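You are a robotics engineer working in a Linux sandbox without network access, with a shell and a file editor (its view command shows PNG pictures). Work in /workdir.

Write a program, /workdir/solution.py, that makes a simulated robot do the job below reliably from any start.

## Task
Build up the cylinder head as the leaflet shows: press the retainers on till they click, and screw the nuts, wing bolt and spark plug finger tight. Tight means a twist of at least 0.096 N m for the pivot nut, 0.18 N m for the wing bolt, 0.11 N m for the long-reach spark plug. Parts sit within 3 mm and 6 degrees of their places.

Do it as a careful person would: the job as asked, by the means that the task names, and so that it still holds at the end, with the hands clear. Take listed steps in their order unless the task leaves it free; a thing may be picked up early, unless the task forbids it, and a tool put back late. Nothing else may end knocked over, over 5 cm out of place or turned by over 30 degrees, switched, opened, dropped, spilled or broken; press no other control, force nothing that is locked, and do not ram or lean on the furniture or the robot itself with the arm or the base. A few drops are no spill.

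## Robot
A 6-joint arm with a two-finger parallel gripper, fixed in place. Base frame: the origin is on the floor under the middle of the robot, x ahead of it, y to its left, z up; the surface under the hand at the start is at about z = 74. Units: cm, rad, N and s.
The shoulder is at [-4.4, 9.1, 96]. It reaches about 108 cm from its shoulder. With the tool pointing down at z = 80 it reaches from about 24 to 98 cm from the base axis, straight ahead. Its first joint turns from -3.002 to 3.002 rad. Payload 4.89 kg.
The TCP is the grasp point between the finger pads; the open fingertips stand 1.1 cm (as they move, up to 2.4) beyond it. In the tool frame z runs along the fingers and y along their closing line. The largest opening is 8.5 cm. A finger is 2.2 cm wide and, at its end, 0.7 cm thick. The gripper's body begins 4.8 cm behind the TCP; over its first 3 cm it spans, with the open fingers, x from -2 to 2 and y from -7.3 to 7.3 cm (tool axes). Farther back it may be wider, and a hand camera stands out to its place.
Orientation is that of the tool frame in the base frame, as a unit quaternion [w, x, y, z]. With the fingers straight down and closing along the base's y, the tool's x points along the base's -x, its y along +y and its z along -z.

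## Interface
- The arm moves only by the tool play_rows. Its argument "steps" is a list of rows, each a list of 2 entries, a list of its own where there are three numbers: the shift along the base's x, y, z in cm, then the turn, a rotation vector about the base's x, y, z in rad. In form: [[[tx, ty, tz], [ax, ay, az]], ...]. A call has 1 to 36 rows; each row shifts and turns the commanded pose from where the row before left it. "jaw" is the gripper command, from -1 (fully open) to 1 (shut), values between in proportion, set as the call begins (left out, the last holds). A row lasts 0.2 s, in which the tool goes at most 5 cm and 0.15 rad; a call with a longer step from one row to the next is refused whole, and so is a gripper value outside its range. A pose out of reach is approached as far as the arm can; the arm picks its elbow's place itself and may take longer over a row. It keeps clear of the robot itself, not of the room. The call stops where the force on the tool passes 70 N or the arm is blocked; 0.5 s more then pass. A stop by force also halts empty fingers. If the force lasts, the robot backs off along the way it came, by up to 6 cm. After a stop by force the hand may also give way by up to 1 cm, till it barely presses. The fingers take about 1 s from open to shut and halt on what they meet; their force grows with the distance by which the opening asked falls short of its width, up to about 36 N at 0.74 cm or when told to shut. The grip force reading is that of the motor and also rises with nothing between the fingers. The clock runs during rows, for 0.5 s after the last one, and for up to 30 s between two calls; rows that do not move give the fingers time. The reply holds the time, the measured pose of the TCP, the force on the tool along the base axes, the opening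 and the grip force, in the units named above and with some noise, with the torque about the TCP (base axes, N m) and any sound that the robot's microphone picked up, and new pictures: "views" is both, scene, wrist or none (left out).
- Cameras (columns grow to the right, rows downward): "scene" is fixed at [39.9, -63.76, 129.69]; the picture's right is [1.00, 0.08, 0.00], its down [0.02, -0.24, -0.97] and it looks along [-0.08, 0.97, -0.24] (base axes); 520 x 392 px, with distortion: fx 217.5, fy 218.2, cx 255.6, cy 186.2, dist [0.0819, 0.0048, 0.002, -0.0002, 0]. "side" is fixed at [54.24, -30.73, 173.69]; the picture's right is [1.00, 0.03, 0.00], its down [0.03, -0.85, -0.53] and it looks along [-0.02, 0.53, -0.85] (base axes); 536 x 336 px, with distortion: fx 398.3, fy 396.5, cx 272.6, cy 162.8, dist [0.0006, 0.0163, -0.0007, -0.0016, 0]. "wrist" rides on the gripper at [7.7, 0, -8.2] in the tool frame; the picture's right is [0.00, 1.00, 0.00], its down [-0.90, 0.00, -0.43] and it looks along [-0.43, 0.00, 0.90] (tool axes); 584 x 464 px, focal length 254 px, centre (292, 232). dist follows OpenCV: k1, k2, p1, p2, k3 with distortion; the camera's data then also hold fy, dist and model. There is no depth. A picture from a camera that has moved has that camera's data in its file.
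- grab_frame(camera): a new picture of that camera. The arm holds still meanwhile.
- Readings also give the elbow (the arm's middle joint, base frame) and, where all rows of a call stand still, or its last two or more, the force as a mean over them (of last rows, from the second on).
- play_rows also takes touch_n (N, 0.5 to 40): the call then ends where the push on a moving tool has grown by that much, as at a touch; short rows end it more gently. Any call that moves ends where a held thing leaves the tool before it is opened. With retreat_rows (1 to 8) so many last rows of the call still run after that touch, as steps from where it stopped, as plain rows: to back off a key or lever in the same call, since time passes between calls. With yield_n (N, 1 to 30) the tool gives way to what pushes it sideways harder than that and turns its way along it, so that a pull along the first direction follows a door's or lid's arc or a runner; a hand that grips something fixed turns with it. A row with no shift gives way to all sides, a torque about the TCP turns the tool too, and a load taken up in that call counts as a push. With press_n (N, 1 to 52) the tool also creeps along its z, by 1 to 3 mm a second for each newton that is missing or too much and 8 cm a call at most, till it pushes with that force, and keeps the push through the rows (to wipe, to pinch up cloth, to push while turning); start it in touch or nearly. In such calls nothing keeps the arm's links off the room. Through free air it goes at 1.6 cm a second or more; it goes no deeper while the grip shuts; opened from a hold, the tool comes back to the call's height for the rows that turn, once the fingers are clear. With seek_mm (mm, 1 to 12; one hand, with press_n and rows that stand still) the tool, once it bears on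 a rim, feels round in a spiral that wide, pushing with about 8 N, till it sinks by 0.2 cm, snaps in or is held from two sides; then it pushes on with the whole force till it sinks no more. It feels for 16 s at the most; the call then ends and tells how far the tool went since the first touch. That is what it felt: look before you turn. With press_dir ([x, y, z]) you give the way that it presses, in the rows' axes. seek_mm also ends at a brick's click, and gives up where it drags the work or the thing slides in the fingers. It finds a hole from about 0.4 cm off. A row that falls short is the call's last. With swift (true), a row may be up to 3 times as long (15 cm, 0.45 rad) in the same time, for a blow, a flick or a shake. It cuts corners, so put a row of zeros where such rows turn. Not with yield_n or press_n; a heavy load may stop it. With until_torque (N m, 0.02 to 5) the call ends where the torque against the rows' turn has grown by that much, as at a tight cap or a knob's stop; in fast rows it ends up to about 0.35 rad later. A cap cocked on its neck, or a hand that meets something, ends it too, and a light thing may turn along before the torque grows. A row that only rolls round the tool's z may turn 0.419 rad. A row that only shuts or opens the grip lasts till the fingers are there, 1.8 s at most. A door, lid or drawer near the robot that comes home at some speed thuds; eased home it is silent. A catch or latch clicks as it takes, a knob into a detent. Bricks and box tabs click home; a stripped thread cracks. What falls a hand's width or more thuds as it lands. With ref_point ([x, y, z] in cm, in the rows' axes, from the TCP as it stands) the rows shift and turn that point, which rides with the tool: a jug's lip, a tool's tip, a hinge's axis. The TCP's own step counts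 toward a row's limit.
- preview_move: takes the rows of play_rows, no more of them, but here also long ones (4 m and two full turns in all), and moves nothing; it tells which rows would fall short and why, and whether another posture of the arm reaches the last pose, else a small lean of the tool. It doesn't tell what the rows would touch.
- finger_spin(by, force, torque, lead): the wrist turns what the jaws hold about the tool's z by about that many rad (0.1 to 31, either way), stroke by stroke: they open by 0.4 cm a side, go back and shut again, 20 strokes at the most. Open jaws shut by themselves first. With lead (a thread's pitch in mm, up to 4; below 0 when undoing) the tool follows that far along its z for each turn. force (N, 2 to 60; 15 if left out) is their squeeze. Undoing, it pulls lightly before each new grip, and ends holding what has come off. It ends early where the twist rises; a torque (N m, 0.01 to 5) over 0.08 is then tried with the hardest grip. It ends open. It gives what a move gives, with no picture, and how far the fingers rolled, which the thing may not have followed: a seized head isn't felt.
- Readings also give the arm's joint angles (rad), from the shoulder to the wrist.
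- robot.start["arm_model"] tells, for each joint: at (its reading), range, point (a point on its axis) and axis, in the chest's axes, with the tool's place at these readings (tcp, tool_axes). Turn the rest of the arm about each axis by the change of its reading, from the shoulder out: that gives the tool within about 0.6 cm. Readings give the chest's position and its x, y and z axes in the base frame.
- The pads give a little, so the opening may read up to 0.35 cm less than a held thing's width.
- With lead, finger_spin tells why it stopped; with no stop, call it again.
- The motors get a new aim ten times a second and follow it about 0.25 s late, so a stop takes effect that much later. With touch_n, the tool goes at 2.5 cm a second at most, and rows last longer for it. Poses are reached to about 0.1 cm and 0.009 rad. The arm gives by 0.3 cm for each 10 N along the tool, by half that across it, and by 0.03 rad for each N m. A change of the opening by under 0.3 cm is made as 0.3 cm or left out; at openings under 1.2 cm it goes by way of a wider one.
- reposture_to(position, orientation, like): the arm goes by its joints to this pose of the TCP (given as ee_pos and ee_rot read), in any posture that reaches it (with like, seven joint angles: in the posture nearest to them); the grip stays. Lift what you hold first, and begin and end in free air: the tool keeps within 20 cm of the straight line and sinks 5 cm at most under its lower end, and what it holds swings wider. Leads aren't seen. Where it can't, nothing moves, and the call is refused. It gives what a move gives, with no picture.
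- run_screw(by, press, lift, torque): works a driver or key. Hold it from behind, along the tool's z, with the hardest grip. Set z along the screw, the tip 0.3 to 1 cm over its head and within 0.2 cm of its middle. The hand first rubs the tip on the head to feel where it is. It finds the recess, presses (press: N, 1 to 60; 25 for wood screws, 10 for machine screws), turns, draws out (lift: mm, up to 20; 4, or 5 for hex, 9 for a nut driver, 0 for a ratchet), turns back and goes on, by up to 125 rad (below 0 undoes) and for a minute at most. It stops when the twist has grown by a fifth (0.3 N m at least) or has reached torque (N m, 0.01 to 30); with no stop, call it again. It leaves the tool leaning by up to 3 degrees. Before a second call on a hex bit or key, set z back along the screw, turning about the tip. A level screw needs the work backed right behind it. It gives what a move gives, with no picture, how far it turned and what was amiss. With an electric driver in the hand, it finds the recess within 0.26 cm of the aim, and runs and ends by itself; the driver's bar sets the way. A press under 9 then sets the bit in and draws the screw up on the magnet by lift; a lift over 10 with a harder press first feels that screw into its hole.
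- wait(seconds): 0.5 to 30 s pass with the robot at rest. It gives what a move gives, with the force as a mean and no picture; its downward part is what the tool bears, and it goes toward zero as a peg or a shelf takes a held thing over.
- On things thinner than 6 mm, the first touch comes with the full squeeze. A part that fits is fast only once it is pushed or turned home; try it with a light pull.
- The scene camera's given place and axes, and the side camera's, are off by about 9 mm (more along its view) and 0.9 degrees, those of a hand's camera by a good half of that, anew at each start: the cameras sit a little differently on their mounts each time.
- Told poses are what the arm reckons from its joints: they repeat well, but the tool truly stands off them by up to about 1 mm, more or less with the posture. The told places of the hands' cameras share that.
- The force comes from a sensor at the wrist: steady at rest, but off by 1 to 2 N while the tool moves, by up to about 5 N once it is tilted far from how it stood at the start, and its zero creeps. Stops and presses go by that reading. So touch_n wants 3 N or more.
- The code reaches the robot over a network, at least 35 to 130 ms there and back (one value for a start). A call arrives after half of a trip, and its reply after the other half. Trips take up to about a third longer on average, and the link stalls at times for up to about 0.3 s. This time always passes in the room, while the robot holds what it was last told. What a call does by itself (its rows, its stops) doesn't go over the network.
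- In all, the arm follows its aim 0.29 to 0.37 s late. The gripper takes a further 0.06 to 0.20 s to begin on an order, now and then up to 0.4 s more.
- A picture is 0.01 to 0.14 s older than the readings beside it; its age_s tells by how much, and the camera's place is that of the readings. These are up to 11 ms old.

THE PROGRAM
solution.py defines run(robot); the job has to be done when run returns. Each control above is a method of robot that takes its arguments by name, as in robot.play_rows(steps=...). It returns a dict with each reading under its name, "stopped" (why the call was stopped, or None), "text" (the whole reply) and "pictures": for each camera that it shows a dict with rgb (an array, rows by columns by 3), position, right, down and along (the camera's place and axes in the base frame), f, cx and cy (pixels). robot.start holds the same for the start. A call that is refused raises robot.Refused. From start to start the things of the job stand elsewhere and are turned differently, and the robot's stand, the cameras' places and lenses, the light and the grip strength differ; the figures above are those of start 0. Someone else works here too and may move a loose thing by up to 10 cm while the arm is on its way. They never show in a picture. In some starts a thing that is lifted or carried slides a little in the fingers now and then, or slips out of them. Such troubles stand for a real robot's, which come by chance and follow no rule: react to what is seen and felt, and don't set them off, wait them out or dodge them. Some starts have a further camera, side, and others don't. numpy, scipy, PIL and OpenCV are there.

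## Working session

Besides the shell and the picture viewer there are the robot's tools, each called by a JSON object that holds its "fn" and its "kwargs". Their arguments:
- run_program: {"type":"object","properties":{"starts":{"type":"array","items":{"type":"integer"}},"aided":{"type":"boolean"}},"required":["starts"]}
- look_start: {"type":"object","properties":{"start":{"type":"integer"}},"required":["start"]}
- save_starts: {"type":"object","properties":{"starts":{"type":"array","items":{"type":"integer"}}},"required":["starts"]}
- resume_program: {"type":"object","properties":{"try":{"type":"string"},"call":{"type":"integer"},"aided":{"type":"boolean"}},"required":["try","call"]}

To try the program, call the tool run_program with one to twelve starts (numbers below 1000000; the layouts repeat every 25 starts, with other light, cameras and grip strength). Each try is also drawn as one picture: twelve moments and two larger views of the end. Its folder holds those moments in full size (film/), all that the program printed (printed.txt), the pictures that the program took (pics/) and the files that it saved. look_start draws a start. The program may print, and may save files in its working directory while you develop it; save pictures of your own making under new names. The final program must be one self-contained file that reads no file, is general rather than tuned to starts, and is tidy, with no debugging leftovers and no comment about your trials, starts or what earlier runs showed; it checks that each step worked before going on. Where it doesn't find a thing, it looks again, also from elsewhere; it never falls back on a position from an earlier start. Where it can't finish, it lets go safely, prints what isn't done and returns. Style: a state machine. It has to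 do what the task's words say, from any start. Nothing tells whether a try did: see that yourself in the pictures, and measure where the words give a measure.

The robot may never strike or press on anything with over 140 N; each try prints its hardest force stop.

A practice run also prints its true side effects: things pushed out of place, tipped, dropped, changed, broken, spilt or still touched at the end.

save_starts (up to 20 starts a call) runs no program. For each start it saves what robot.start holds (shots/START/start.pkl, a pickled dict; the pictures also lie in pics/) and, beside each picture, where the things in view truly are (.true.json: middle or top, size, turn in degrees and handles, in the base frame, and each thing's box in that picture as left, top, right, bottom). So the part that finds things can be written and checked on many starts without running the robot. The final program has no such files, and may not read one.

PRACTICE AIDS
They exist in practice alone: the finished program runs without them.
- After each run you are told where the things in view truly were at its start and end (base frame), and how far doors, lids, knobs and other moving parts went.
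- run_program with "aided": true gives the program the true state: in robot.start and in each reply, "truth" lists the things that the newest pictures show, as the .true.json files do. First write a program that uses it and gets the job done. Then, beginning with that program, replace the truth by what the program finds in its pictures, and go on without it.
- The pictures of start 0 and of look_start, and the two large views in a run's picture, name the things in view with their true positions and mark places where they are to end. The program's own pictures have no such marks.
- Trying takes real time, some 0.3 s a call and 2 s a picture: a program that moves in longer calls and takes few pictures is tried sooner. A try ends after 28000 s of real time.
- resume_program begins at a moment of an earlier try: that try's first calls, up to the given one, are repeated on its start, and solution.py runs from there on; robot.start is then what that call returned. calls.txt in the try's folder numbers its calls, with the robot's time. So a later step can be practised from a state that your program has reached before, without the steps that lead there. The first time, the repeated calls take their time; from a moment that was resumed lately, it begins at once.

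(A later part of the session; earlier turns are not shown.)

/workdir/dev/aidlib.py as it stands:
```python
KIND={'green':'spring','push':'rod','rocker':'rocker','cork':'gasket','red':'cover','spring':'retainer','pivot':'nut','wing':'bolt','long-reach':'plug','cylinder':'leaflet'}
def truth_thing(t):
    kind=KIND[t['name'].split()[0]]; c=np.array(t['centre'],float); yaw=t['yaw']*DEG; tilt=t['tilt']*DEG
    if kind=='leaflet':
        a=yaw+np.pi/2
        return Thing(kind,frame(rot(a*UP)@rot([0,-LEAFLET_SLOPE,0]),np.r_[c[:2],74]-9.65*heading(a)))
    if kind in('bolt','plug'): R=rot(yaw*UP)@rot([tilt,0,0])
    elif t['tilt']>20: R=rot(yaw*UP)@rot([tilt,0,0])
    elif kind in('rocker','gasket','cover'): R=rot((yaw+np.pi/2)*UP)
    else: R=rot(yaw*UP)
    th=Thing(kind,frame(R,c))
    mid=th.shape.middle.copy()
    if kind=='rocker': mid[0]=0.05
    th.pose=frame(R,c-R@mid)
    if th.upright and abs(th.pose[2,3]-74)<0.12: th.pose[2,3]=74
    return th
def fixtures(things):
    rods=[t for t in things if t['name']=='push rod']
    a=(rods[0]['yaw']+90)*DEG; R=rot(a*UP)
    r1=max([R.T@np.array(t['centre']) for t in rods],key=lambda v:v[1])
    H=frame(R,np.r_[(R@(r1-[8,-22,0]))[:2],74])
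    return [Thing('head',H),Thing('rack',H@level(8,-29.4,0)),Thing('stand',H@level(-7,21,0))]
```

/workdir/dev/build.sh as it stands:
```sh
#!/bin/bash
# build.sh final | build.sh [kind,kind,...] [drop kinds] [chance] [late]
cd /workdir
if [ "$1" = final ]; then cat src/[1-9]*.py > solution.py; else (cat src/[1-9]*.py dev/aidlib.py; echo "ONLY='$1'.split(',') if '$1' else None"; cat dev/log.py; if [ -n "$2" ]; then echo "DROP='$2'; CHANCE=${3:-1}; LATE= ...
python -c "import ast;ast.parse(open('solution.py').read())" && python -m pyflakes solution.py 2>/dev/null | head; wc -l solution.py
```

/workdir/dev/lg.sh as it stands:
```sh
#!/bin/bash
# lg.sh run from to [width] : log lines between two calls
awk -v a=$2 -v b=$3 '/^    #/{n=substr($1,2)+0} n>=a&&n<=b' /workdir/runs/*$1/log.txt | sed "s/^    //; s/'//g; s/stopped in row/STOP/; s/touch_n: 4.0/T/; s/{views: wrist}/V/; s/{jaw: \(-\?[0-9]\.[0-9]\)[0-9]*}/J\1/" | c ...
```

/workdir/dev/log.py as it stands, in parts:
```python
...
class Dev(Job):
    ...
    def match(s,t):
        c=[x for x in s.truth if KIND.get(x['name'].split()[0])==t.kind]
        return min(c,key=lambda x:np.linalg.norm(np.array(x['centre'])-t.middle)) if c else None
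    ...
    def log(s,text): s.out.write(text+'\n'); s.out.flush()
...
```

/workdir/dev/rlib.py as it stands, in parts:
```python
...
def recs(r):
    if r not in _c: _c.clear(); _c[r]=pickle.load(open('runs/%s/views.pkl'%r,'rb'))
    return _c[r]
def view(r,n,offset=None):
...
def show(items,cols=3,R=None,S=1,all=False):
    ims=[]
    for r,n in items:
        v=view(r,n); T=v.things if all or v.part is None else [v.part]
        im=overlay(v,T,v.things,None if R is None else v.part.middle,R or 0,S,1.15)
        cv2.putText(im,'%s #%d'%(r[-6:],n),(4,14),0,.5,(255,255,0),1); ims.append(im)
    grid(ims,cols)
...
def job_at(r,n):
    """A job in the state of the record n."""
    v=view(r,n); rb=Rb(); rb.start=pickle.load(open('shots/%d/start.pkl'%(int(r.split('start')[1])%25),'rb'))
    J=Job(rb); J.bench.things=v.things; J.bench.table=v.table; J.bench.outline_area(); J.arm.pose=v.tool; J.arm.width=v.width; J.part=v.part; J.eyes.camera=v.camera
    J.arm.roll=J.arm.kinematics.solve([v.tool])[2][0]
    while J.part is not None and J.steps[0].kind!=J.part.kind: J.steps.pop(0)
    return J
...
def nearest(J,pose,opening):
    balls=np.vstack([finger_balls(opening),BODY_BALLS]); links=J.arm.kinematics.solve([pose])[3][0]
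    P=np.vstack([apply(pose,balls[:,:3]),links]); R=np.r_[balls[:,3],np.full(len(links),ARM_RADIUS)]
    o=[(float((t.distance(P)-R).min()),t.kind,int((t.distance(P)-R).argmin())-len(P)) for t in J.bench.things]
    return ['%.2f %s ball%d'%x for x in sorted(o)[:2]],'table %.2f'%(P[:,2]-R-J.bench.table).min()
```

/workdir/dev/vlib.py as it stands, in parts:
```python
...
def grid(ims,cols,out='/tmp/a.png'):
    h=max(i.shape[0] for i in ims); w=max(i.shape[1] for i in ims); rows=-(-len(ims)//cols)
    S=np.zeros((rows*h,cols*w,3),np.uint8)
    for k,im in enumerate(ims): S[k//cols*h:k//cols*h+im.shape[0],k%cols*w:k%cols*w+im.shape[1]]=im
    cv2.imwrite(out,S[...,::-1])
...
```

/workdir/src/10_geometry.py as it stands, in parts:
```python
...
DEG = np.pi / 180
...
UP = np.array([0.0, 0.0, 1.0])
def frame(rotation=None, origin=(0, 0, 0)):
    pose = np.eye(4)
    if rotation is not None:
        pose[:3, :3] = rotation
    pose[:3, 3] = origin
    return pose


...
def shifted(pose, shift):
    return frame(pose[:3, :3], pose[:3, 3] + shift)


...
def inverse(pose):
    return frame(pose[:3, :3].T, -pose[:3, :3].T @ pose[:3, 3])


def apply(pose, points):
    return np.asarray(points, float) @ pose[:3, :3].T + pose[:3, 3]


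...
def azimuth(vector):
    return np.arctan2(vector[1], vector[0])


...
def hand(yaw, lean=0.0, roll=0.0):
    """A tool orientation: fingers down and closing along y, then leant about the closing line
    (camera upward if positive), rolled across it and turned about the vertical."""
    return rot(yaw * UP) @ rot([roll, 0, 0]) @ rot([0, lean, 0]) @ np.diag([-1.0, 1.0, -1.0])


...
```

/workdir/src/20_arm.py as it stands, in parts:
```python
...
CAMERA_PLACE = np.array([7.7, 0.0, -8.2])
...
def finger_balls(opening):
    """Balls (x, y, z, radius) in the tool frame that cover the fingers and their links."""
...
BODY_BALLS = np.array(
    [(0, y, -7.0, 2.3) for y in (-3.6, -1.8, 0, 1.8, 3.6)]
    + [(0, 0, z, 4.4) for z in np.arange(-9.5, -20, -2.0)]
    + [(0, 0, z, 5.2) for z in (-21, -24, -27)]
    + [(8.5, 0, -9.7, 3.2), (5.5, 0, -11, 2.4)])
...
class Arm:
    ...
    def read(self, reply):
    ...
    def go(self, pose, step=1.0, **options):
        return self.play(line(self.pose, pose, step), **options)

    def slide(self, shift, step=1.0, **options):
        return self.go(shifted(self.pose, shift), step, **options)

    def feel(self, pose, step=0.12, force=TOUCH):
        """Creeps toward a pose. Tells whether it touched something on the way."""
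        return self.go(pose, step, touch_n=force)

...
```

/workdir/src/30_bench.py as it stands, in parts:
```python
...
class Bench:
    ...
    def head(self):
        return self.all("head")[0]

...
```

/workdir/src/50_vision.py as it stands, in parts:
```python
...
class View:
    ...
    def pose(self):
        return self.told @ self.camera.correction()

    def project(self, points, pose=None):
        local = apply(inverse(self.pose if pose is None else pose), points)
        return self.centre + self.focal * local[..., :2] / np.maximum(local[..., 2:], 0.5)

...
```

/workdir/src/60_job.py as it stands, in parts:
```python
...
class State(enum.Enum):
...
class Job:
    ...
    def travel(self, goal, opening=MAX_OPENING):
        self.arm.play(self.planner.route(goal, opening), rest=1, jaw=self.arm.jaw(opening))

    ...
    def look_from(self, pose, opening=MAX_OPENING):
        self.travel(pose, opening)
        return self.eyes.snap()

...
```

```bash
cd /workdir; for r in 500 503 509 504; do grep -B9 "NOTE fetch(bolt): the fingers" runs/035_start$r/log.txt | grep -v "^==\|V\|views\|PLAN" | head -14 | sed "s/^    //; s/stopped in row/STOP/" | cut -c1-130; echo; done
```

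```text
#1328 t3207 n5 {'jaw': -0.22352941176470598} p(70.39,17.17,81.47) w5.24 f(-0.80,-0.20,0.70) tq0.05 r-0.40  
CONF bolt True like 0.53 moved(0.01,-0.00,0.00) err (-0.01,-0.11,0.01) tilt 85/85
#1330 t3211 n4 {'jaw': -0.22352941176470598} p(70.39,17.05,81.50) w5.24 f(-0.70,-0.20,0.70) tq0.04 r-0.40  
#1331 t3214 n10 {'touch_n': 4.0} p(70.43,17.20,77.53) w5.24 f(-0.30,0.00,0.60) tq0.04 r-0.40  
#1332 t3216 n7 {'touch_n': 4.0} p(70.41,17.08,76.50) w5.24 f(-0.70,-0.50,0.70) tq0.03 r-0.40  
#1333 t3218 n1 {'jaw': 1.0} p(70.43,17.08,76.53) w1.79 f(-0.37,-0.84,1.49) tq0.00 r-0.40  
#1334 t3219 n1  p(70.43,17.08,76.53) w1.79 f(-0.11,-1.16,2.37) tq-0.01 r-0.40  
NOTE fetch(bolt): the fingers did not close on the wing bolt
--
#1346 t3269 n7 {'jaw': -0.22352941176470598} p(69.23,18.16,81.54) w5.24 f(-0.60,0.20,0.40) tq0.07 r-0.49  
CONF bolt True like 0.55 moved(0.00,0.00,0.00) err (0.03,-0.14,0.01) tilt 85/85
#1348 t3273 n5 {'jaw': -0.22352941176470598} p(69.24,18.19,81.44) w5.24 f(-0.70,-0.20,0.60) tq0.04 r-0.49  
#1349 t3276 n10 {'touch_n': 4.0} p(69.19,18.18,77.56) w5.24 f(-0.50,0.00,0.70) tq0.05 r-0.49  
#1350 t3278 n8 {'touch_n': 4.0} p(69.23,18.18,76.53) w5.24 f(-0.90,-0.40,0.60) tq0.06 r-0.49  

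#1226 t3316 n16 {'jaw': -0.22352941176470598} p(39.17,-24.67,81.50) w5.19 f(2.80,2.10,-3.70) tq-0.01 r1.02  
CONF bolt True like 0.58 moved(0.01,-0.01,-0.00) err (0.13,0.16,-0.01) tilt 85/85
#1228 t3321 n8 {'jaw': -0.22352941176470598} p(39.08,-24.78,81.46) w5.19 f(2.70,1.30,-3.30) tq0.07 r1.02  
#1229 t3324 n10 {'touch_n': 4.0} p(39.12,-24.68,77.50) w5.19 f(2.50,1.50,-3.40) tq0.04 r1.02  
#1230 t3326 n7 {'touch_n': 4.0} p(39.12,-24.70,76.53) w5.19 f(2.50,1.60,-3.20) tq0.05 r1.01  
#1231 t3327 n1 {'jaw': 1.0} p(39.11,-24.71,76.58) w1.80 f(2.67,1.56,-2.36) tq0.01 r1.01  
#1232 t3328 n1  p(39.11,-24.71,76.58) w1.80 f(2.66,1.48,-1.76) tq0.02 r1.01  
NOTE fetch(bolt): the fingers did not close on the wing bolt
--
#1244 t3380 n28 {'jaw': -0.22352941176470598} p(38.21,-23.14,81.52) w5.25 f(2.70,1.90,-3.70) tq-0.03 r1.16  
CONF bolt True like 0.54 moved(0.01,-0.02,0.00) err (0.09,0.13,-0.01) tilt 85/85
#1246 t3384 n5 {'jaw': -0.22352941176470598} p(38.30,-23.20,81.43) w5.25 f(2.40,1.60,-3.60) tq-0.03 r1.16  
#1247 t3387 n10 {'touch_n': 4.0} p(38.15,-23.15,77.46) w5.25 f(2.50,1.70,-3.30) tq-0.03 r1.15  
#1248 t3389 n7 {'touch_n': 4.0} p(38.23,-23.19,76.53) w5.25 f(2.80,1.80,-3.70) tq-0.02 r1.16  

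#1105 t2865 n34 {'jaw': -0.22352941176470598} p(55.96,-22.26,81.55) w5.24 f(0.30,1.50,-2.10) tq-0.15 r2.62  
CONF bolt True like 0.68 moved(0.01,0.04,-0.00) err (0.16,-0.08,0.02) tilt 85/85
#1107 t2870 n5 {'jaw': -0.22352941176470598} p(56.07,-22.25,81.43) w5.24 f(0.30,1.90,-1.80) tq-0.19 r2.62  
#1108 t2872 n10 {'touch_n': 4.0} p(55.96,-22.21,77.62) w5.24 f(0.10,1.80,-2.00) tq-0.17 r2.62  
#1109 t2875 n8 {'touch_n': 4.0} p(56.01,-22.28,76.47) w5.24 f(-0.10,1.80,-1.80) tq-0.18 r2.63  
#1110 t2876 n1 {'jaw': 1.0} p(56.00,-22.30,76.52) w1.79 f(-0.07,1.46,-0.98) tq-0.20 r2.63  
#1111 t2877 n1  p(56.00,-22.29,76.52) w1.79 f(0.27,0.93,0.09) tq-0.20 r2.63  
NOTE fetch(bolt): the fingers did not close on the wing bolt
--
#1123 t2930 n36 {'jaw': -0.22352941176470598} p(56.48,-20.60,81.52) w5.20 f(0.40,2.20,-1.90) tq-0.20 r2.82  
CONF bolt True like 0.65 moved(-0.01,-0.02,0.00) err (0.11,-0.11,0.02) tilt 85/85
#1125 t2934 n5 {'jaw': -0.22352941176470598} p(56.48,-20.59,81.53) w5.20 f(0.20,1.80,-2.00) tq-0.16 r2.82  
#1126 t2937 n11 {'touch_n': 4.0} p(56.54,-20.64,77.51) w5.20 f(0.10,1.90,-1.90) tq-0.18 r2.83  
#1127 t2940 n7 {'touch_n': 4.0} p(56.61,-20.56,76.50) w5.20 f(-0.30,2.00,-2.20) tq-0.18 r2.83  

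CONF bolt True like 0.61 moved(0.06,-0.06,0.15) err (-0.16,-0.08,0.07) tilt 85/85
#1199 t3019 n11 {'jaw': -0.22352941176470598} p(59.15,39.23,81.63) w5.24 f(-3.40,-4.00,0.10) tq-0.11 r-0.11  
CONF bolt True like 0.70 moved(-0.02,-0.03,0.01) err (-0.18,-0.11,0.07) tilt 85/85
#1201 t3022 n4 {'jaw': -0.22352941176470598} p(59.14,39.24,81.63) w5.24 f(-3.80,-3.70,0.30) tq-0.06 r-0.12  
#1202 t3024 n10 {'touch_n': 4.0} p(59.15,39.25,80.87) w5.24 f(-3.20,-3.40,1.00) tq-0.07 r-0.12 STOP 4: the force on the tool chang
NOTE fetch(bolt): the fingers met something beside the wing bolt
--
IDENT #1212 0.59  err (-0.16,-0.08,0.07) tilt 85/85
#1213 t3074 n36 {'jaw': 0.48235294117647054} p(56.66,37.53,81.63) w2.20 f(-4.20,-3.60,0.10) tq-0.05 r-0.10  
CONF bolt True like 0.61 moved(-0.00,-0.00,-0.00) err (-0.16,-0.09,0.06) tilt 85/85
#1215 t3078 n4 {'jaw': 0.48235294117647054} p(56.71,37.61,81.72) w2.20 f(-4.50,-4.10,0.20) tq-0.08 r-0.10  
#1216 t3081 n11 {'touch_n': 4.0} p(56.75,37.58,78.65) w2.20 f(-3.80,-4.10,0.80) tq-0.11 r-0.10 STOP 11: the force on the tool chan
NOTE fetch(bolt): the fingers met something beside the wing bolt
--
```

```bash
cd /workdir; cat > /tmp/a.py <<'EOF'
import re,glob,numpy as np
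for f in sorted(glob.glob('runs/03[345]_*/log.txt')):
    L=open(f).read().splitlines(); state=''; prev=None; out=[]
    for i,l in enumerate(L):
        if l.startswith('=='): state=l.split()[1]+' '+l.split()[3]
        m=re.match(r'\s+#(\d+) t\d+ n(\d+) (.*) p\((.*?)\) w(\S+) f\((.*?)\) tq\S+ r\S+ (.*)',l)
        if not m: continue
        p=np.array(m[4].split(','),float); F=np.array(m[6].split(','),float)
        if "touch_n': 4" in m[3] and 'stopped' in m[7] and state.startswith('fetch'):
            out.append('#%s %s z%.1f dF(%s)'%(m[1],state[6:],p[2],','.join('%.0f'%x for x in F-prev)))
        prev=F
    if out: print(f[5:17],'; '.join(out[:14]))
EOF
python /tmp/a.py; grep -m1 -A3 "^1202\b\| 1202[ :.]" runs/035_start504/calls.txt | cut -c1-300
```

```text
035_start500 #449 rod z77.5 dF(0,-1,0); #464 rod z77.5 dF(-0,0,1); #481 rod z79.6 dF(0,-0,0); #498 rod z79.5 dF(-0,-1,1); #514 rod z77.4 dF(0,-0,1); #529 rod z77.4 dF(-1,-0,2); #544 rod z77.4 dF(0,-0,0); #1239 cover z85.8 dF(-2,-6,-18); #1254 cover z85.8 dF(-1,-5,-16); #1269 cover z85.7 dF(-1,-2,-11); #1284 cover z85.8 dF(-2,-3,-16); #1299 cover z85.8 dF(-2,-4,-12)
035_start503 #970 gasket z77.7 dF(0,0,0); #1067 cover z85.2 dF(0,1,1); #1081 cover z85.2 dF(0,1,1); #1095 cover z84.8 dF(0,0,-0); #1109 cover z84.9 dF(0,1,0); #1123 cover z85.2 dF(1,-1,-3); #1137 cover z85.2 dF(-0,1,0)
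035_start504 #1202 bolt z80.9 dF(1,0,1); #1216 bolt z78.7 dF(1,0,1); #1292 bolt z81.0 dF(0,-0,0); #1307 bolt z82.0 dF(2,4,-22)
035_start508 #159 spring z79.1 dF(0,0,0); #174 spring z79.1 dF(1,1,0); #189 spring z79.1 dF(0,-0,0); #204 spring z79.2 dF(0,0,-1); #219 spring z79.2 dF(0,-1,-1); #234 spring z79.2 dF(-0,0,-0)
035_start509 #1158 plug z77.5 dF(-0,0,0); #1173 plug z77.5 dF(0,-1,-0)
1202 3023.8 s play_rows
1203 3025.2 s play_rows
1204 3027.6 s play_rows
1205 3034.9 s play_rows
```

```bash
cd /workdir; cat > /tmp/a.py <<'EOF'
exec(open('dev/rlib.py').read())
for r,n,z in (('035_start504',1200,80.87),('035_start504',1214,78.65),('035_start504',1290,81.0),('035_start504',1305,82),('035_start500',1237,85.8),('035_start503',1065,85.2),('035_start508',157,79.1),('035_start509',1156,77.5),('035_start504',698,None)):
    ns=[x['n'] for x in recs(r) if x['n']<=n+1]; J=job_at(r,ns[-1]); p=J.arm.pose.copy()
    if z: p[2,3]=z
    H=inverse(J.bench.head.pose)
    print(r[-3:],ns[-1],J.part.kind,nearest(J,p,J.arm.width),'tool in head',apply(H,p[:3,3]),'z',H[:3,:3]@p[:3,2],'x',H[:3,:3]@p[:3,0],len(finger_balls(2))+len(BODY_BALLS)+10)
EOF
python /tmp/a.py; ls runs/035_start504/film runs/035_start504/pics | head -20
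```

```text
504 1200 bolt (['3.32 bolt ball-108', '3.68 rack ball-98'], 'table 4.51') tool in head [  3.56 -19.1    6.84] z [-0.61  0.11 -0.79] x [-0.77  0.14  0.62] 190
504 1214 bolt (['1.42 bolt ball-108', '3.05 head ball-127'], 'table 2.09') tool in head [  0.63 -18.55   4.62] z [-0.7   0.12 -0.71] x [-0.69  0.12  0.71] 190
504 1290 bolt (['3.02 bolt ball-108', '4.29 head ball-129'], 'table 4.69') tool in head [  2.1  -20.18   6.97] z [-0.7   0.06 -0.71] x [-0.71  0.06  0.7 ] 190
504 1305 bolt (['4.18 bolt ball-190', '4.83 head ball-126'], 'table 5.40') tool in head [ -0.9  -20.01   7.97] z [-0.68  0.06 -0.73] x [-0.73  0.06  0.68] 190
500 1237 cover (['-0.22 cover ball-181', '2.92 rocker ball-21'], 'table 9.44') tool in head [-14.06   0.89  11.83] z [-0.54 -0.24 -0.81] x [-0.74 -0.33  0.59] 190
503 1065 cover (['-0.27 cover ball-181', '5.40 rocker ball-40'], 'table 9.08') tool in head [-14.58   6.89  11.26] z [-0.38 -0.16 -0.91] x [-0.84 -0.36  0.41] 190
508 157 spring (['1.16 spring ball-108', '1.80 head ball-20'], 'table 2.23') tool in head [-13.84 -12.34   5.1 ] z [-0.74  0.13 -0.66] x [-0.67 -0.16  0.72] 190
509 1155 plug (['0.76 plug ball-108', '0.77 rack ball-179'], 'table 1.10') tool in head [  3.88 -30.96   3.5 ] z [ 0. -0. -1.] x [-0.98  0.18 -0.  ] 190
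504 696 nut (['4.26 rocker ball-12', '4.94 head ball-99'], 'table 8.47') tool in head [12.46 -9.82  9.62] z [ 0.  0. -1.] x [-0.39  0.92  0.  ] 190
runs/035_start504/film:
00_0s.png
01_82s.png
02_233s.png
03_464s.png
04_882s.png
05_1212s.png
06_1492s.png
07_2025s.png
08_2720s.png
09_3150s.png
10_3682s.png
11_4226s.png

runs/035_start504/pics:
000_scene.json
000_scene.png
000_side.json
000_side.png
000_wrist.json
```

```bash
cd /workdir; dev/lg.sh 035_start504 1288 1309 150 | grep "^#"; cat > /tmp/a.py <<'EOF'
exec(open('dev/rlib.py').read())
show([('035_start504',1290),('035_start504',1305)],2,all=True)
EOF
python /tmp/a.py
```

```text
#1288 t3277 n1 V p(54.36,34.45,86.62) w8.53 f(-1.06,-2.74,0.94) tq0.04 r-2.52  
#1289 t3298 n35 J-0.2 p(58.84,37.42,81.59) w5.19 f(-3.50,-3.80,0.70) tq-0.06 r-0.17  
#1290 t3299 n1 V p(58.84,37.42,81.60) w5.19 f(-3.62,-3.76,0.66) tq-0.03 r-0.17  
#1291 t3302 n5 J-0.2 p(58.92,37.32,81.58) w5.24 f(-4.00,-3.50,1.00) tq-0.01 r-0.16  
#1292 t3304 n11 {T} p(58.80,37.35,80.96) w5.24 f(-3.70,-3.70,1.20) tq-0.02 r-0.16 STOP 4: the force on the tool chang 
#1293 t3305 n1 J-0.4 p(58.87,37.31,80.94) w6.01 f(-4.09,-3.84,1.27) tq-0.01 r-0.16  
#1294 t3307 n8  p(58.85,37.33,85.96) w6.03 f(-4.00,-4.10,0.60) tq-0.07 r-0.16  
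#1295 t3315 n33 J-1.0 p(54.45,34.43,86.81) w8.53 f(-1.50,-2.60,0.80) tq0.03 r-2.52  
#1296 t3316 n1 V p(54.46,34.43,86.81) w8.53 f(-1.48,-2.64,0.83) tq0.04 r-2.52  
#1297 t3320 n19 J-1.0 p(55.28,34.91,86.78) w8.53 f(-1.20,-2.90,0.40) tq0.02 r-0.95  
#1298 t3321 n1 V p(55.28,34.90,86.78) w8.53 f(-1.30,-2.85,0.37) tq0.03 r-0.95  
#1299 t3326 n19 J-1.0 p(55.83,34.10,86.85) w8.53 f(-1.40,-2.90,0.90) tq0.02 r0.61  
#1300 t3327 n1 V p(55.83,34.10,86.85) w8.53 f(-1.52,-2.83,0.98) tq0.02 r0.60  
#1301 t3332 n20 J-1.0 p(55.04,33.56,86.84) w8.53 f(-1.50,-2.70,0.80) tq0.04 r2.18  
#1302 t3332 n1 V p(55.04,33.56,86.84) w8.53 f(-1.41,-2.84,0.75) tq0.04 r2.18  
#1303 t3353 n36 J0.4 p(56.60,35.44,82.08) w2.24 f(-5.90,-5.80,14.90) tq-0.08 r-0.18  
#1304 t3354 n1 J0.4 p(56.63,35.44,82.02) w2.24 f(-4.40,-4.43,14.07) tq-0.08 r-0.18  
#1305 t3355 n1 V p(56.63,35.44,82.02) w2.24 f(-4.27,-4.45,14.02) tq-0.09 r-0.18  
#1306 t3359 n5 J0.4 p(56.60,35.43,82.07) w2.24 f(-6.20,-7.20,23.60) tq-0.10 r-0.17  
#1307 t3360 n12 {T} p(56.66,35.44,81.95) w2.24 f(-3.90,-3.70,1.50) tq-0.02 r-0.17 STOP 2: the force on the tool chang 
#1308 t3361 n1 J0.2 p(56.66,35.45,82.03) w3.04 f(-3.71,-3.42,1.15) tq-0.02 r-0.17  
#1309 t3363 n8  p(56.66,35.46,87.03) w3.04 f(-3.30,-4.20,0.70) tq-0.11 r-0.17  
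```

View /tmp/a.png

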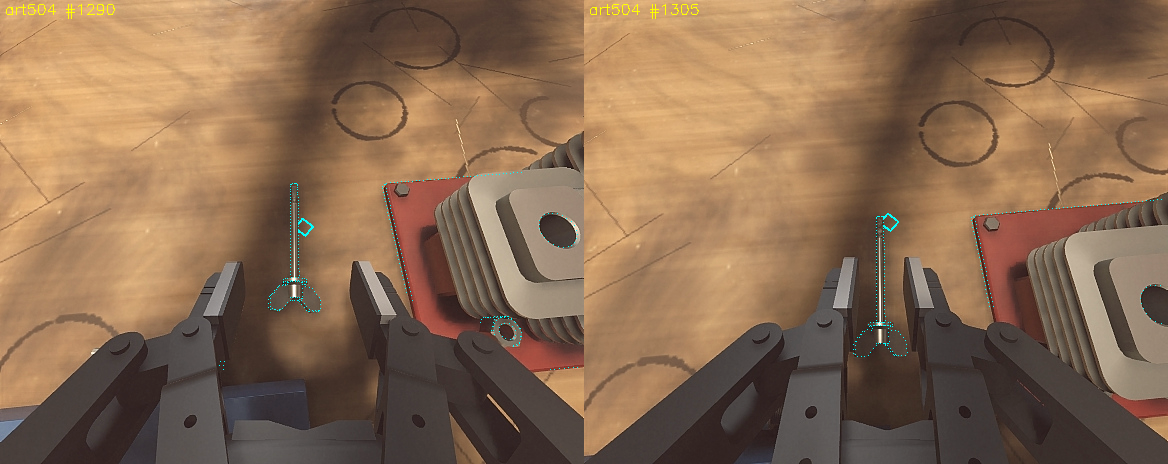

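```bash
cd /workdir; dev/lg.sh 035_start508 155 160 150 | grep "^#"; grep -m1 STOCK runs/035_start508/log.txt | cut -c1-700; cat > /tmp/a.py <<'EOF'
exec(open('dev/rlib.py').read())
r='035_start508'; ns=[x['n'] for x in recs(r) if x['n']<=158]
show([(r,ns[-1]),('035_start509',1155)],2,all=True)
EOF
python /tmp/a.py
```

```text
#155 t422 n36 J0.0 p(47.11,-22.27,84.34) w3.89 f(0.20,-1.30,-1.00) tq-0.19 r-0.38  
#156 t424 n6 J0.0 p(47.20,-22.35,81.99) w3.89 f(0.40,-1.60,-1.20) tq-0.22 r-0.58  
#157 t424 n1 V p(47.20,-22.35,82.00) w3.89 f(0.55,-1.61,-1.24) tq-0.20 r-0.58  
#158 t426 n4 J0.0 p(47.26,-22.24,82.09) w3.89 f(0.40,-1.80,-1.10) tq-0.25 r-0.57  
#159 t429 n11 {T} p(47.21,-22.30,79.07) w3.89 f(0.60,-1.80,-1.10) tq-0.25 r-0.57 STOP 10: the force on the tool chan 
#160 t430 n1 J-0.1 p(47.21,-22.30,79.07) w4.68 f(0.50,-1.97,-1.05) tq-0.27 r-0.57  
STOCK gasket 0.80 (54.07,11.07,75.77); cover 0.75 (70.99,16.14,78.23); head 0.69 (61.07,-12.06,82.21); rack 0.71 (68.97,-39.46,75.74); stand 0.00 (54.07,11.07,74.93); rod 0.47 (69.04,-31.98,79.50); rod 0.42 (69.04,-36.48,79.53); spring 0.81 (75.00,-47.42,75.42); rocker 0.78 (74.59,-54.48,74.94); spring 0.73 (41.32,-13.63,75.42); nut 0.63 (48.42,-34.21,74.82); plug 0.44 (60.03,-48.45,75.29); bolt 0.55 (74.57,-8.48,74.94); rocker 0.41 (45.13,-5.83,74.91); nut 0.40 (77.73,-11.25,74.83); retainer 0.60 (77.19,-32.00,74.77); retainer 0.56 (58.52,-30.85,74.78) MISSING []
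```

View /tmp/a.png

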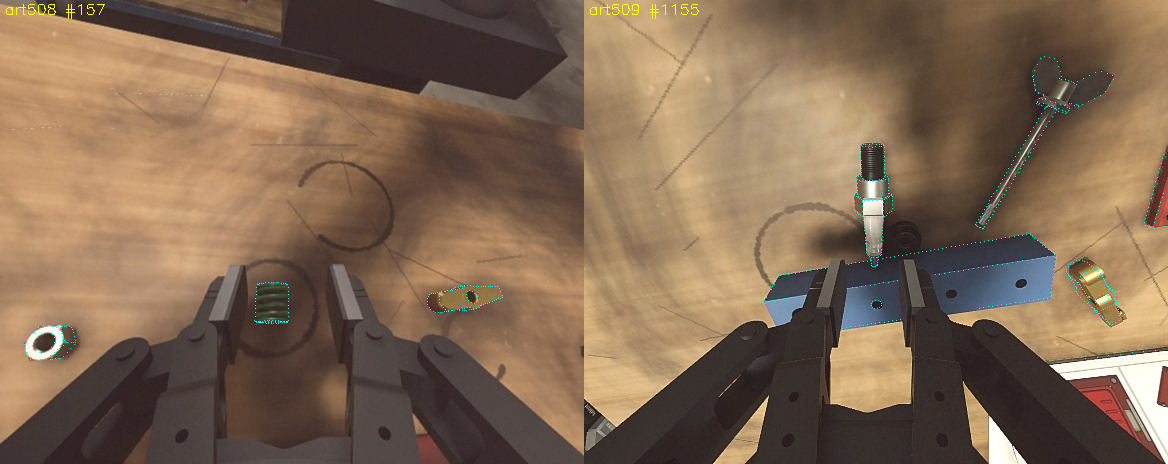

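```bash
cd /workdir; cat > solution.py <<'EOF'
import cv2,numpy as np
def run(robot):
    for k in range(4):
        r=robot.play_rows(steps=[[[0,0,-0.1],[0,0,0]]]*2+[[[0,0,0],[0,0,0]]]*3)
        print(r['ee_pos'],r.get('mean force'),r['torque'],r['stopped'])
    for c in ('scene','side'):
        try: r=robot.grab_frame(camera=c); cv2.imwrite(c+'.png',r['pictures'][c]['rgb'][...,::-1])
        except Exception as e: print(e)
EOF
```

```text
(no output)
```

{"fn": "resume_program", "kwargs": {"try": "035_start508", "call": 159}}

```text
start 508: the program ran to its end; ended at 436 s after 6 calls; force stops 0; side effects: none; picture: runs/036_start508/film.png
truly, at the start (base frame, cm): green valve spring middle [41.3, -13.7, 75.2], turned -154.0 degrees; push rod middle [69.0, -32.0, 79.2], turned -90.0 degrees; rocker arm middle [74.5, -54.5, 74.7], turned -31.0 degrees; green valve spring middle [74.9, -47.4, 75.2], turned -18.0 degrees; push rod middle [69.0, -36.5, 79.2], turned -90.0 degrees; rocker arm middle [45.1, -5.9, 74.7], turned 10.0 degrees; cork cover gasket middle [54.0, 11.0, 75.5], turned -90.0 degrees; red rocker cover middle [70.9, 16.1, 78.0], turned 129.0 degrees; spring retainer middle [58.5, -30.8, 74.5], turned -117.0 degrees; pivot nut middle [52.1, -32.3, 74.6], turned -86.0 degrees; spring retainer middle [77.1, -32.0, 74.5], turned -46.0 degrees; pivot nut middle [48.4, -34.2, 74.6], turned 153.0 degrees; wing bolt middle [74.6, -8.6, 74.7], turned 33.0 degrees; long-reach spark plug middle [60.0, -48.4, 75.0], turned 23.0 degrees
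truly, at the end (base frame, cm): green valve spring middle [46.0, -21.9, 75.1], turned 90.0 degrees; push rod middle [69.0, -32.0, 79.2], turned -90.0 degrees; rocker arm middle [74.5, -54.5, 74.7], turned -31.0 degrees; green valve spring middle [74.9, -47.4, 75.2], turned -18.0 degrees; push rod middle [69.0, -36.5, 79.2], turned -90.0 degrees; rocker arm middle [45.1, -5.9, 74.7], turned 10.0 degrees; cork cover gasket middle [54.0, 11.0, 75.5], turned -90.0 degrees; red rocker cover middle [70.9, 16.1, 78.0], turned 129.0 degrees; spring retainer middle [58.5, -30.9, 74.5], turned -117.0 degrees; pivot nut middle [52.1, -32.3, 74.6], turned -86.0 degrees; spring retainer middle [77.1, -32.0, 74.5], turned -46.0 degrees; pivot nut middle [48.4, -34.2, 74.6], turned 153.0 degrees; wing bolt middle [74.6, -8.6, 74.7], turned 33.0 degrees; long-reach spark plug middle [60.0, -48.4, 75.0], turned 23.0 degrees; cylinder head leaflet middle [90.9, -12.0, 87.3], turned -90.0 degrees
[47.24, -22.31, 78.94] [-0.51, -1.79, 2.17] [0.15, -0.11, -0.22] None
[47.25, -22.33, 78.85] [-1.79, -1.47, 4.46] [0.15, -0.46, -0.2] None
[47.24, -22.32, 78.74] [-1.53, -1.54, 6.89] [0.17, -0.68, -0.22] None
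[47.28, -22.35, 78.6] [-3.32, -1.65, 9.84] [0.23, -1.05, -0.21] None
```

```bash
cd /workdir; cat > /tmp/a.py <<'EOF'
exec(open('dev/rlib.py').read())
ims=[]
for r in ('035_start508',):
    R=[x for x in recs(r) if x['state']=='survey']; last=view(r,R[-1]['n']); head=[t for t in last.things if t.kind=='head'][0]
    for k in (3,4,7,10,11,15):
        v=view(r,R[k]['n'],last.camera.offset); S=3; c=np.round(v.project(head.middle)); Rr=75
        im=cv2.resize(cv2.getRectSubPix(v.rgb,(2*Rr+1,2*Rr+1),tuple(map(float,c))),None,fx=S,fy=S,interpolation=cv2.INTER_CUBIC)
        for so in head.shape.bodies:
            if so.role=='plain' and not so.round:
                for ring in (so.high,):
                    p=((v.project(apply(head.pose,ring))-c+Rr+.5)*S).astype(np.int32); cv2.polylines(im,[p],True,(0,255,255),1)
        ims.append(im)
grid(ims,3)
EOF
python /tmp/a.py
```

```text
(no output)
```

View /tmp/a.png

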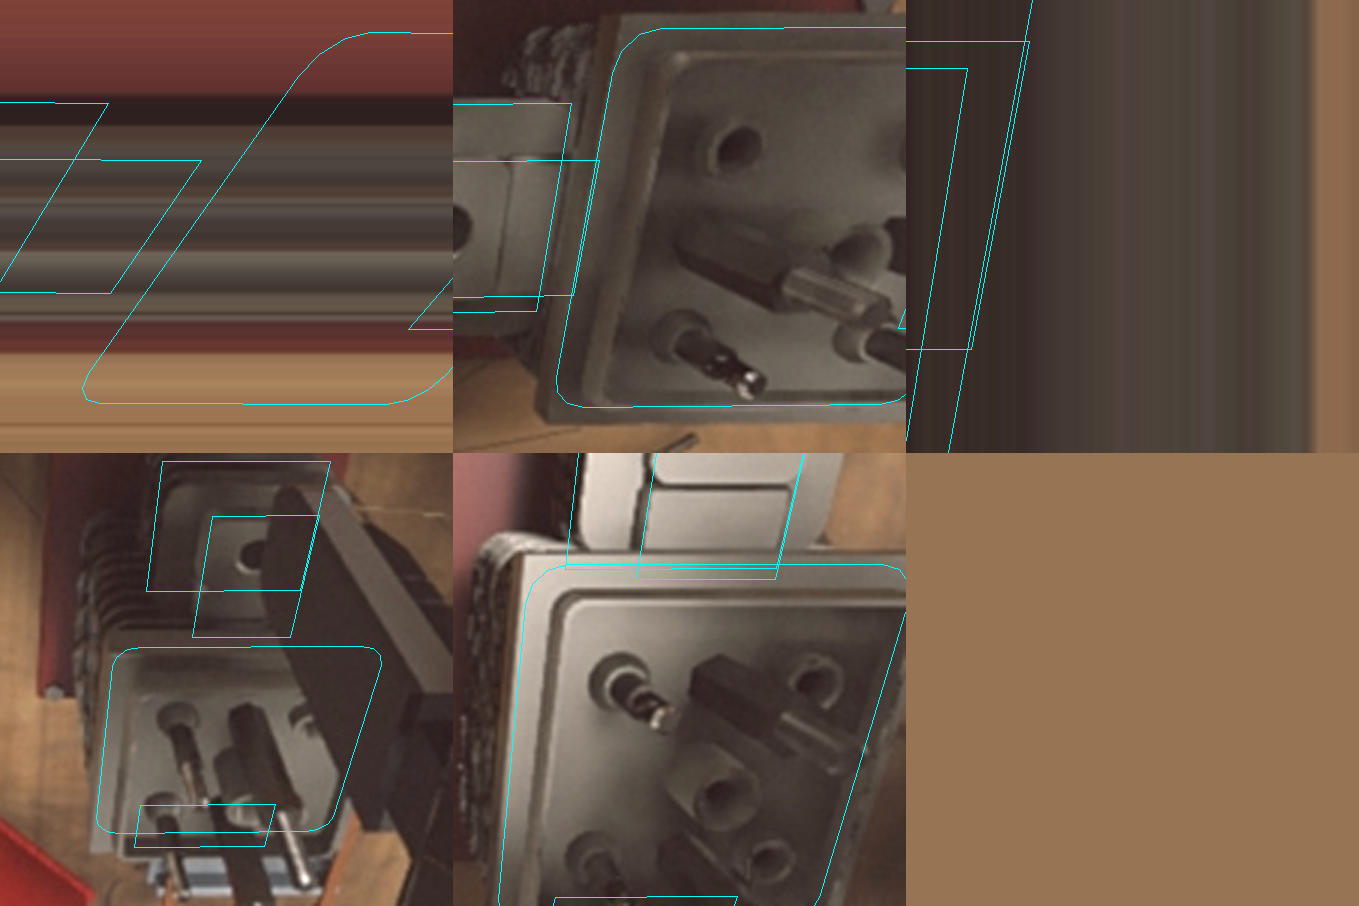

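```bash
cd /workdir; cat > dev/x_head.py <<'EOF'
class X(Dev):
    def choose(s):
        H=s.bench.head.pose; yaw0=azimuth(H[:3,0])
        for (x,y,z),yaw,lean in (((-19,-3,9),0,38),((-19,-9,9),0,38),((0,-24,9),90,38),((0,20,9),-90,38),((-14,-20,12),50,30),((-14,16,12),-50,30),((0,-9,24),0,-25),((9,-16,24),120,-20),((0,8,26),-90,-20)):
            R=hand(yaw0+yaw*DEG,-lean*DEG); p=frame(R,apply(H,(x,y,z+8))-R@CAMERA_PLACE)
            try: s.look_from(p)
            except Setback as e: print(x,y,e)
        return State.DONE
def run(robot): X(robot).run()
EOF
dev/build.sh; cat dev/x_head.py >> solution.py
```

```text
2309 solution.py
```

{"fn": "run_program", "kwargs": {"starts": [508], "aided": true}}

```text
start 508: the program ran to its end; ended at 267 s after 89 calls; force stops 0; side effects: none; picture: runs/037_start508/film.png
truly, at the start (base frame, cm): green valve spring middle [41.3, -13.7, 75.2], turned -154.0 degrees; push rod middle [69.0, -32.0, 79.2], turned -90.0 degrees; rocker arm middle [74.5, -54.5, 74.7], turned -31.0 degrees; green valve spring middle [74.9, -47.4, 75.2], turned -18.0 degrees; push rod middle [69.0, -36.5, 79.2], turned -90.0 degrees; rocker arm middle [45.1, -5.9, 74.7], turned 10.0 degrees; cork cover gasket middle [54.0, 11.0, 75.5], turned -90.0 degrees; red rocker cover middle [70.9, 16.1, 78.0], turned 129.0 degrees; spring retainer middle [58.5, -30.8, 74.5], turned -117.0 degrees; pivot nut middle [52.1, -32.3, 74.6], turned -86.0 degrees; spring retainer middle [77.1, -32.0, 74.5], turned -46.0 degrees; pivot nut middle [48.4, -34.2, 74.6], turned 153.0 degrees; wing bolt middle [74.6, -8.6, 74.7], turned 33.0 degrees; long-reach spark plug middle [60.0, -48.4, 75.0], turned 23.0 degrees
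truly, at the end (base frame, cm): green valve spring middle [41.3, -13.7, 75.2], turned -154.0 degrees; push rod middle [69.0, -32.0, 79.2], turned -90.0 degrees; rocker arm middle [74.5, -54.5, 74.7], turned -31.0 degrees; green valve spring middle [74.9, -47.4, 75.2], turned -18.0 degrees; push rod middle [69.0, -36.5, 79.2], turned -90.0 degrees; rocker arm middle [45.1, -5.9, 74.7], turned 10.0 degrees; cork cover gasket middle [54.0, 11.0, 75.5], turned -90.0 degrees; red rocker cover middle [70.9, 16.1, 78.0], turned 129.0 degrees; spring retainer middle [58.5, -30.8, 74.5], turned -117.0 degrees; pivot nut middle [52.1, -32.3, 74.6], turned -86.0 degrees; spring retainer middle [77.1, -32.0, 74.5], turned -46.0 degrees; pivot nut middle [48.4, -34.2, 74.6], turned 153.0 degrees; wing bolt middle [74.6, -8.6, 74.7], turned 33.0 degrees; long-reach spark plug middle [60.0, -48.4, 75.0], turned 23.0 degrees; cylinder head leaflet middle [90.9, -12.0, 87.3], turned -90.0 degrees
left 14 calls 89 cpu 34 |
```

```bash
cd /workdir; cat > /tmp/h.py <<'EOF'
exec(open('dev/rlib.py').read())
ims=[]; r='037_start508'
R=[x for x in recs(r) if x['state']=='choose']; print(len(R))
for k in eval(sys.argv[1]):
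        v=view(r,R[k]['n']); head=[t for t in v.things if t.kind=='head'][0]; S=1.5
        im=np.clip(cv2.resize(v.rgb[:300,60:-60],None,fx=S,fy=S,interpolation=cv2.INTER_CUBIC)*1.5,0,255).astype(np.uint8)
        for so in head.shape.bodies:
            if so.role=='plain' and not so.round:
                for ring in (so.high,):
                    p=((v.project(apply(head.pose,ring))-(60,0)+.5)*S).astype(np.int32); cv2.polylines(im,[p],True,(0,255,255),1)
        ims.append(im)
grid(ims,2)
EOF
python /tmp/h.py "(0,2,3,4)"
```

```text
9
```

View /tmp/a.png

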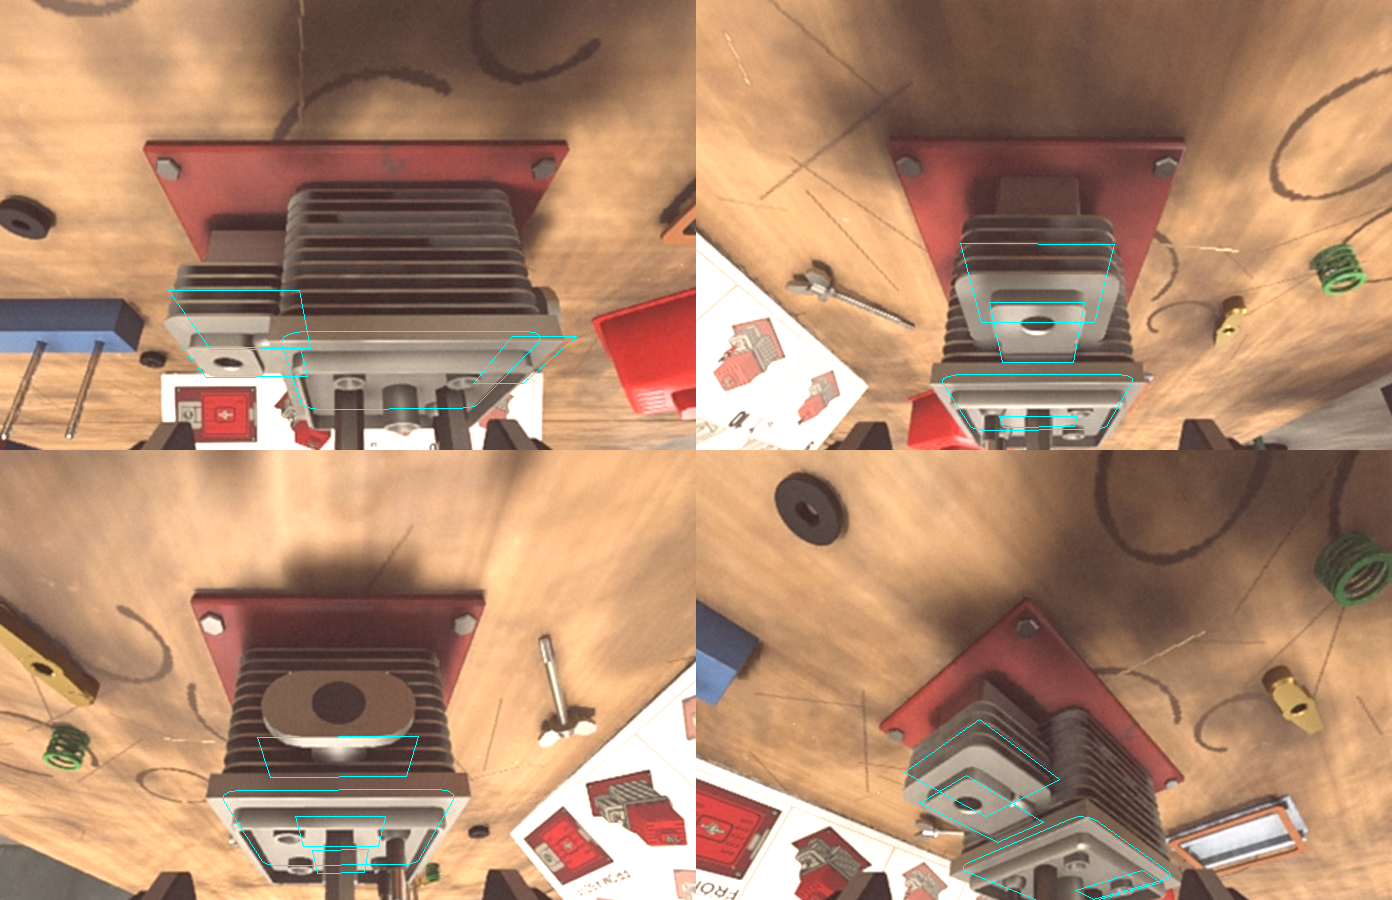

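```bash
cd /workdir; cat > /tmp/h2.py <<'EOF'
exec(open('dev/rlib.py').read())
r='037_start508'; R=[x for x in recs(r) if x['state']=='choose']; V=[view(r,x['n']) for x in R]; H=[t for t in V[0].things if t.kind=='head'][0].pose
def ray(k,u,v):
    w=V[k]; px=np.array([u/1.5+60,v/1.5]); d=w.pose[:3,:3]@np.r_[(px-w.centre)/w.focal,1]; B=inverse(H); return apply(B,w.pose[:3,3]),B[:3,:3]@d
def on(k,u,v,ax,val):
    o,d=ray(k,u,v); return o+d*(val-o[ax])/d[ax]
def both(a,b):
    (o1,d1),(o2,d2)=ray(*a),ray(*b); t=np.linalg.lstsq(np.c_[d1,-d2],o2-o1,rcond=None)[0]; return o1+t[0]*d1,o2+t[1]*d2
for z in (6.5,7,7.5,8): print('top fin z',z,'near side (v0)',on(0,220,316,2,z),'front (v0)',on(0,166,325,2,z),'| front (v2)',on(2,342,271,2,z),'sides',on(2,260,290,2,z),on(2,425,290,2,z))
for y in (-11.3,-11.8,-12.2): print('low fin',on(2,342,216,1,y),on(0,230,265,0,-3.3))
print('column',on(2,303,178,2,.65),on(2,383,178,2,.65),on(0,212,231,2,.65))
for x in (-4.8,-5.2,-5.6): print('block low',on(0,400,190,0,x),'high',on(0,400,303,0,x),'ends',on(0,284,260,0,x+.5),on(0,530,260,0,x+.5))
for y in (5.4,5.8): print('block +y low',on(3,338,650-450,1,y),'sides',on(3,231,720-450,1,y-.5),on(3,447,720-450,1,y-.5))
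for y in (6.5,7,7.5,8): print('flange',y,on(3,263,705-450,1,y),on(3,414,705-450,1,y),on(3,338,671-450,1,y),on(3,338,737-450,1,y),on(0,558,305,1,y))
EOF
python /tmp/h2.py
```

```text
top fin z 6.5 near side (v0) [-1.56 -9.26  6.5 ] front (v0) [ -0.65 -12.45   6.5 ] | front (v2) [ -0.05 -10.21   6.5 ] sides [ 3.8  -8.79  6.5 ] [-3.96 -8.79  6.5 ]
top fin z 7 near side (v0) [-2.38 -8.95  7.  ] front (v0) [ -1.51 -11.99   7.  ] | front (v2) [ -0.05 -10.85   7.  ] sides [ 3.62 -9.49  7.  ] [-3.77 -9.49  7.  ]
top fin z 7.5 near side (v0) [-3.19 -8.64  7.5 ] front (v0) [ -2.37 -11.52   7.5 ] | front (v2) [ -0.05 -11.49   7.5 ] sides [  3.43 -10.2    7.5 ] [ -3.59 -10.2    7.5 ]
top fin z 8 near side (v0) [-4.01 -8.33  8.  ] front (v0) [ -3.23 -11.05   8.  ] | front (v2) [ -0.05 -12.13   8.  ] sides [  3.25 -10.91   8.  ] [ -3.4  -10.91   8.  ]
low fin [ -0.05 -11.3    4.36] [-3.3  -8.53  4.57]
low fin [ -0.05 -11.8    4.88] [-3.3  -8.53  4.57]
low fin [ -0.06 -12.2    5.29] [-3.3  -8.53  4.57]
column [  1.92 -10.21   0.65] [ -2.13 -10.23   0.65] [ -1.57 -10.57   0.65]
block low [-4.8   0.08  1.  ] high [-4.8  -0.39  7.86] ends [-4.3  -5.63  5.09] [-4.3   6.04  5.13]
block low [-5.2  -0.    1.46] high [-5.2  -0.46  8.13] ends [-4.7  -5.55  5.42] [-4.7   5.79  5.46]
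block low [-5.6  -0.08  1.92] high [-5.6  -0.53  8.39] ends [-5.1  -5.47  5.75] [-5.1   5.55  5.79]
block +y low [-0.01  5.4   1.21] sides [-5.15  4.9   5.32] [5.25 4.9  5.34]
block +y low [-0.01  5.8   1.65] sides [-5.    5.3   5.64] [5.11 5.3  5.66]
flange 6.5 [-3.28  6.5   5.76] [3.35 6.5  5.77] [0.   6.5  3.77] [0.   6.5  7.47] [-4.64  6.5   7.89]
flange 7 [-3.15  7.    6.18] [3.22 7.   6.19] [0.01 7.   4.26] [0.01 7.   7.83] [-3.88  7.    7.4 ]
flange 7.5 [-3.02  7.5   6.61] [3.1  7.5  6.61] [0.01 7.5  4.76] [0.02 7.5  8.18] [-3.13  7.5   6.91]
flange 8 [-2.89  8.    7.03] [2.98 8.   7.03] [0.02 8.   5.26] [0.02 8.   8.54] [-2.38  8.    6.42]
```

```bash
cd /workdir; cat > dev/x_head.py <<'EOF'
class X(Dev):
    def choose(s):
        H=s.bench.head.pose; yaw0=azimuth(H[:3,0]); arm=s.arm; B=inverse(H)
        for a,d,yaw in (((-7,-10,7),(4,0,0),90),((-7,-10,7.9),(4.5,0,0),90),((-7,-10,6),(4,0,0),90),((-2.8,-15,7),(0,4,0),0),((-3.2,-11.2,12),(0,0,-6),90),((-4.3,-11.2,12),(0,0,-6),90),((0,11,7),(0,-5,0),0),((0,7.6,13),(0,0,-7),0),((-9,0,8),(4,0,0),90)):
            p=frame(hand(yaw0+yaw*DEG),apply(H,a)+2.41*UP)
            try:
                s.travel(shifted(p,6*UP),0); arm.go(p); t=arm.feel(shifted(p,H[:3,:3]@d),.08,3); print(a,t,apply(B,arm.pose[:3,3])-2.41*UP); arm.go(p); arm.slide(6*UP)
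            except Setback as e: print(a,e)
        return State.DONE
def run(robot): X(robot).run()
EOF
dev/build.sh; cat dev/x_head.py >> solution.py
```

```text
2309 solution.py
```

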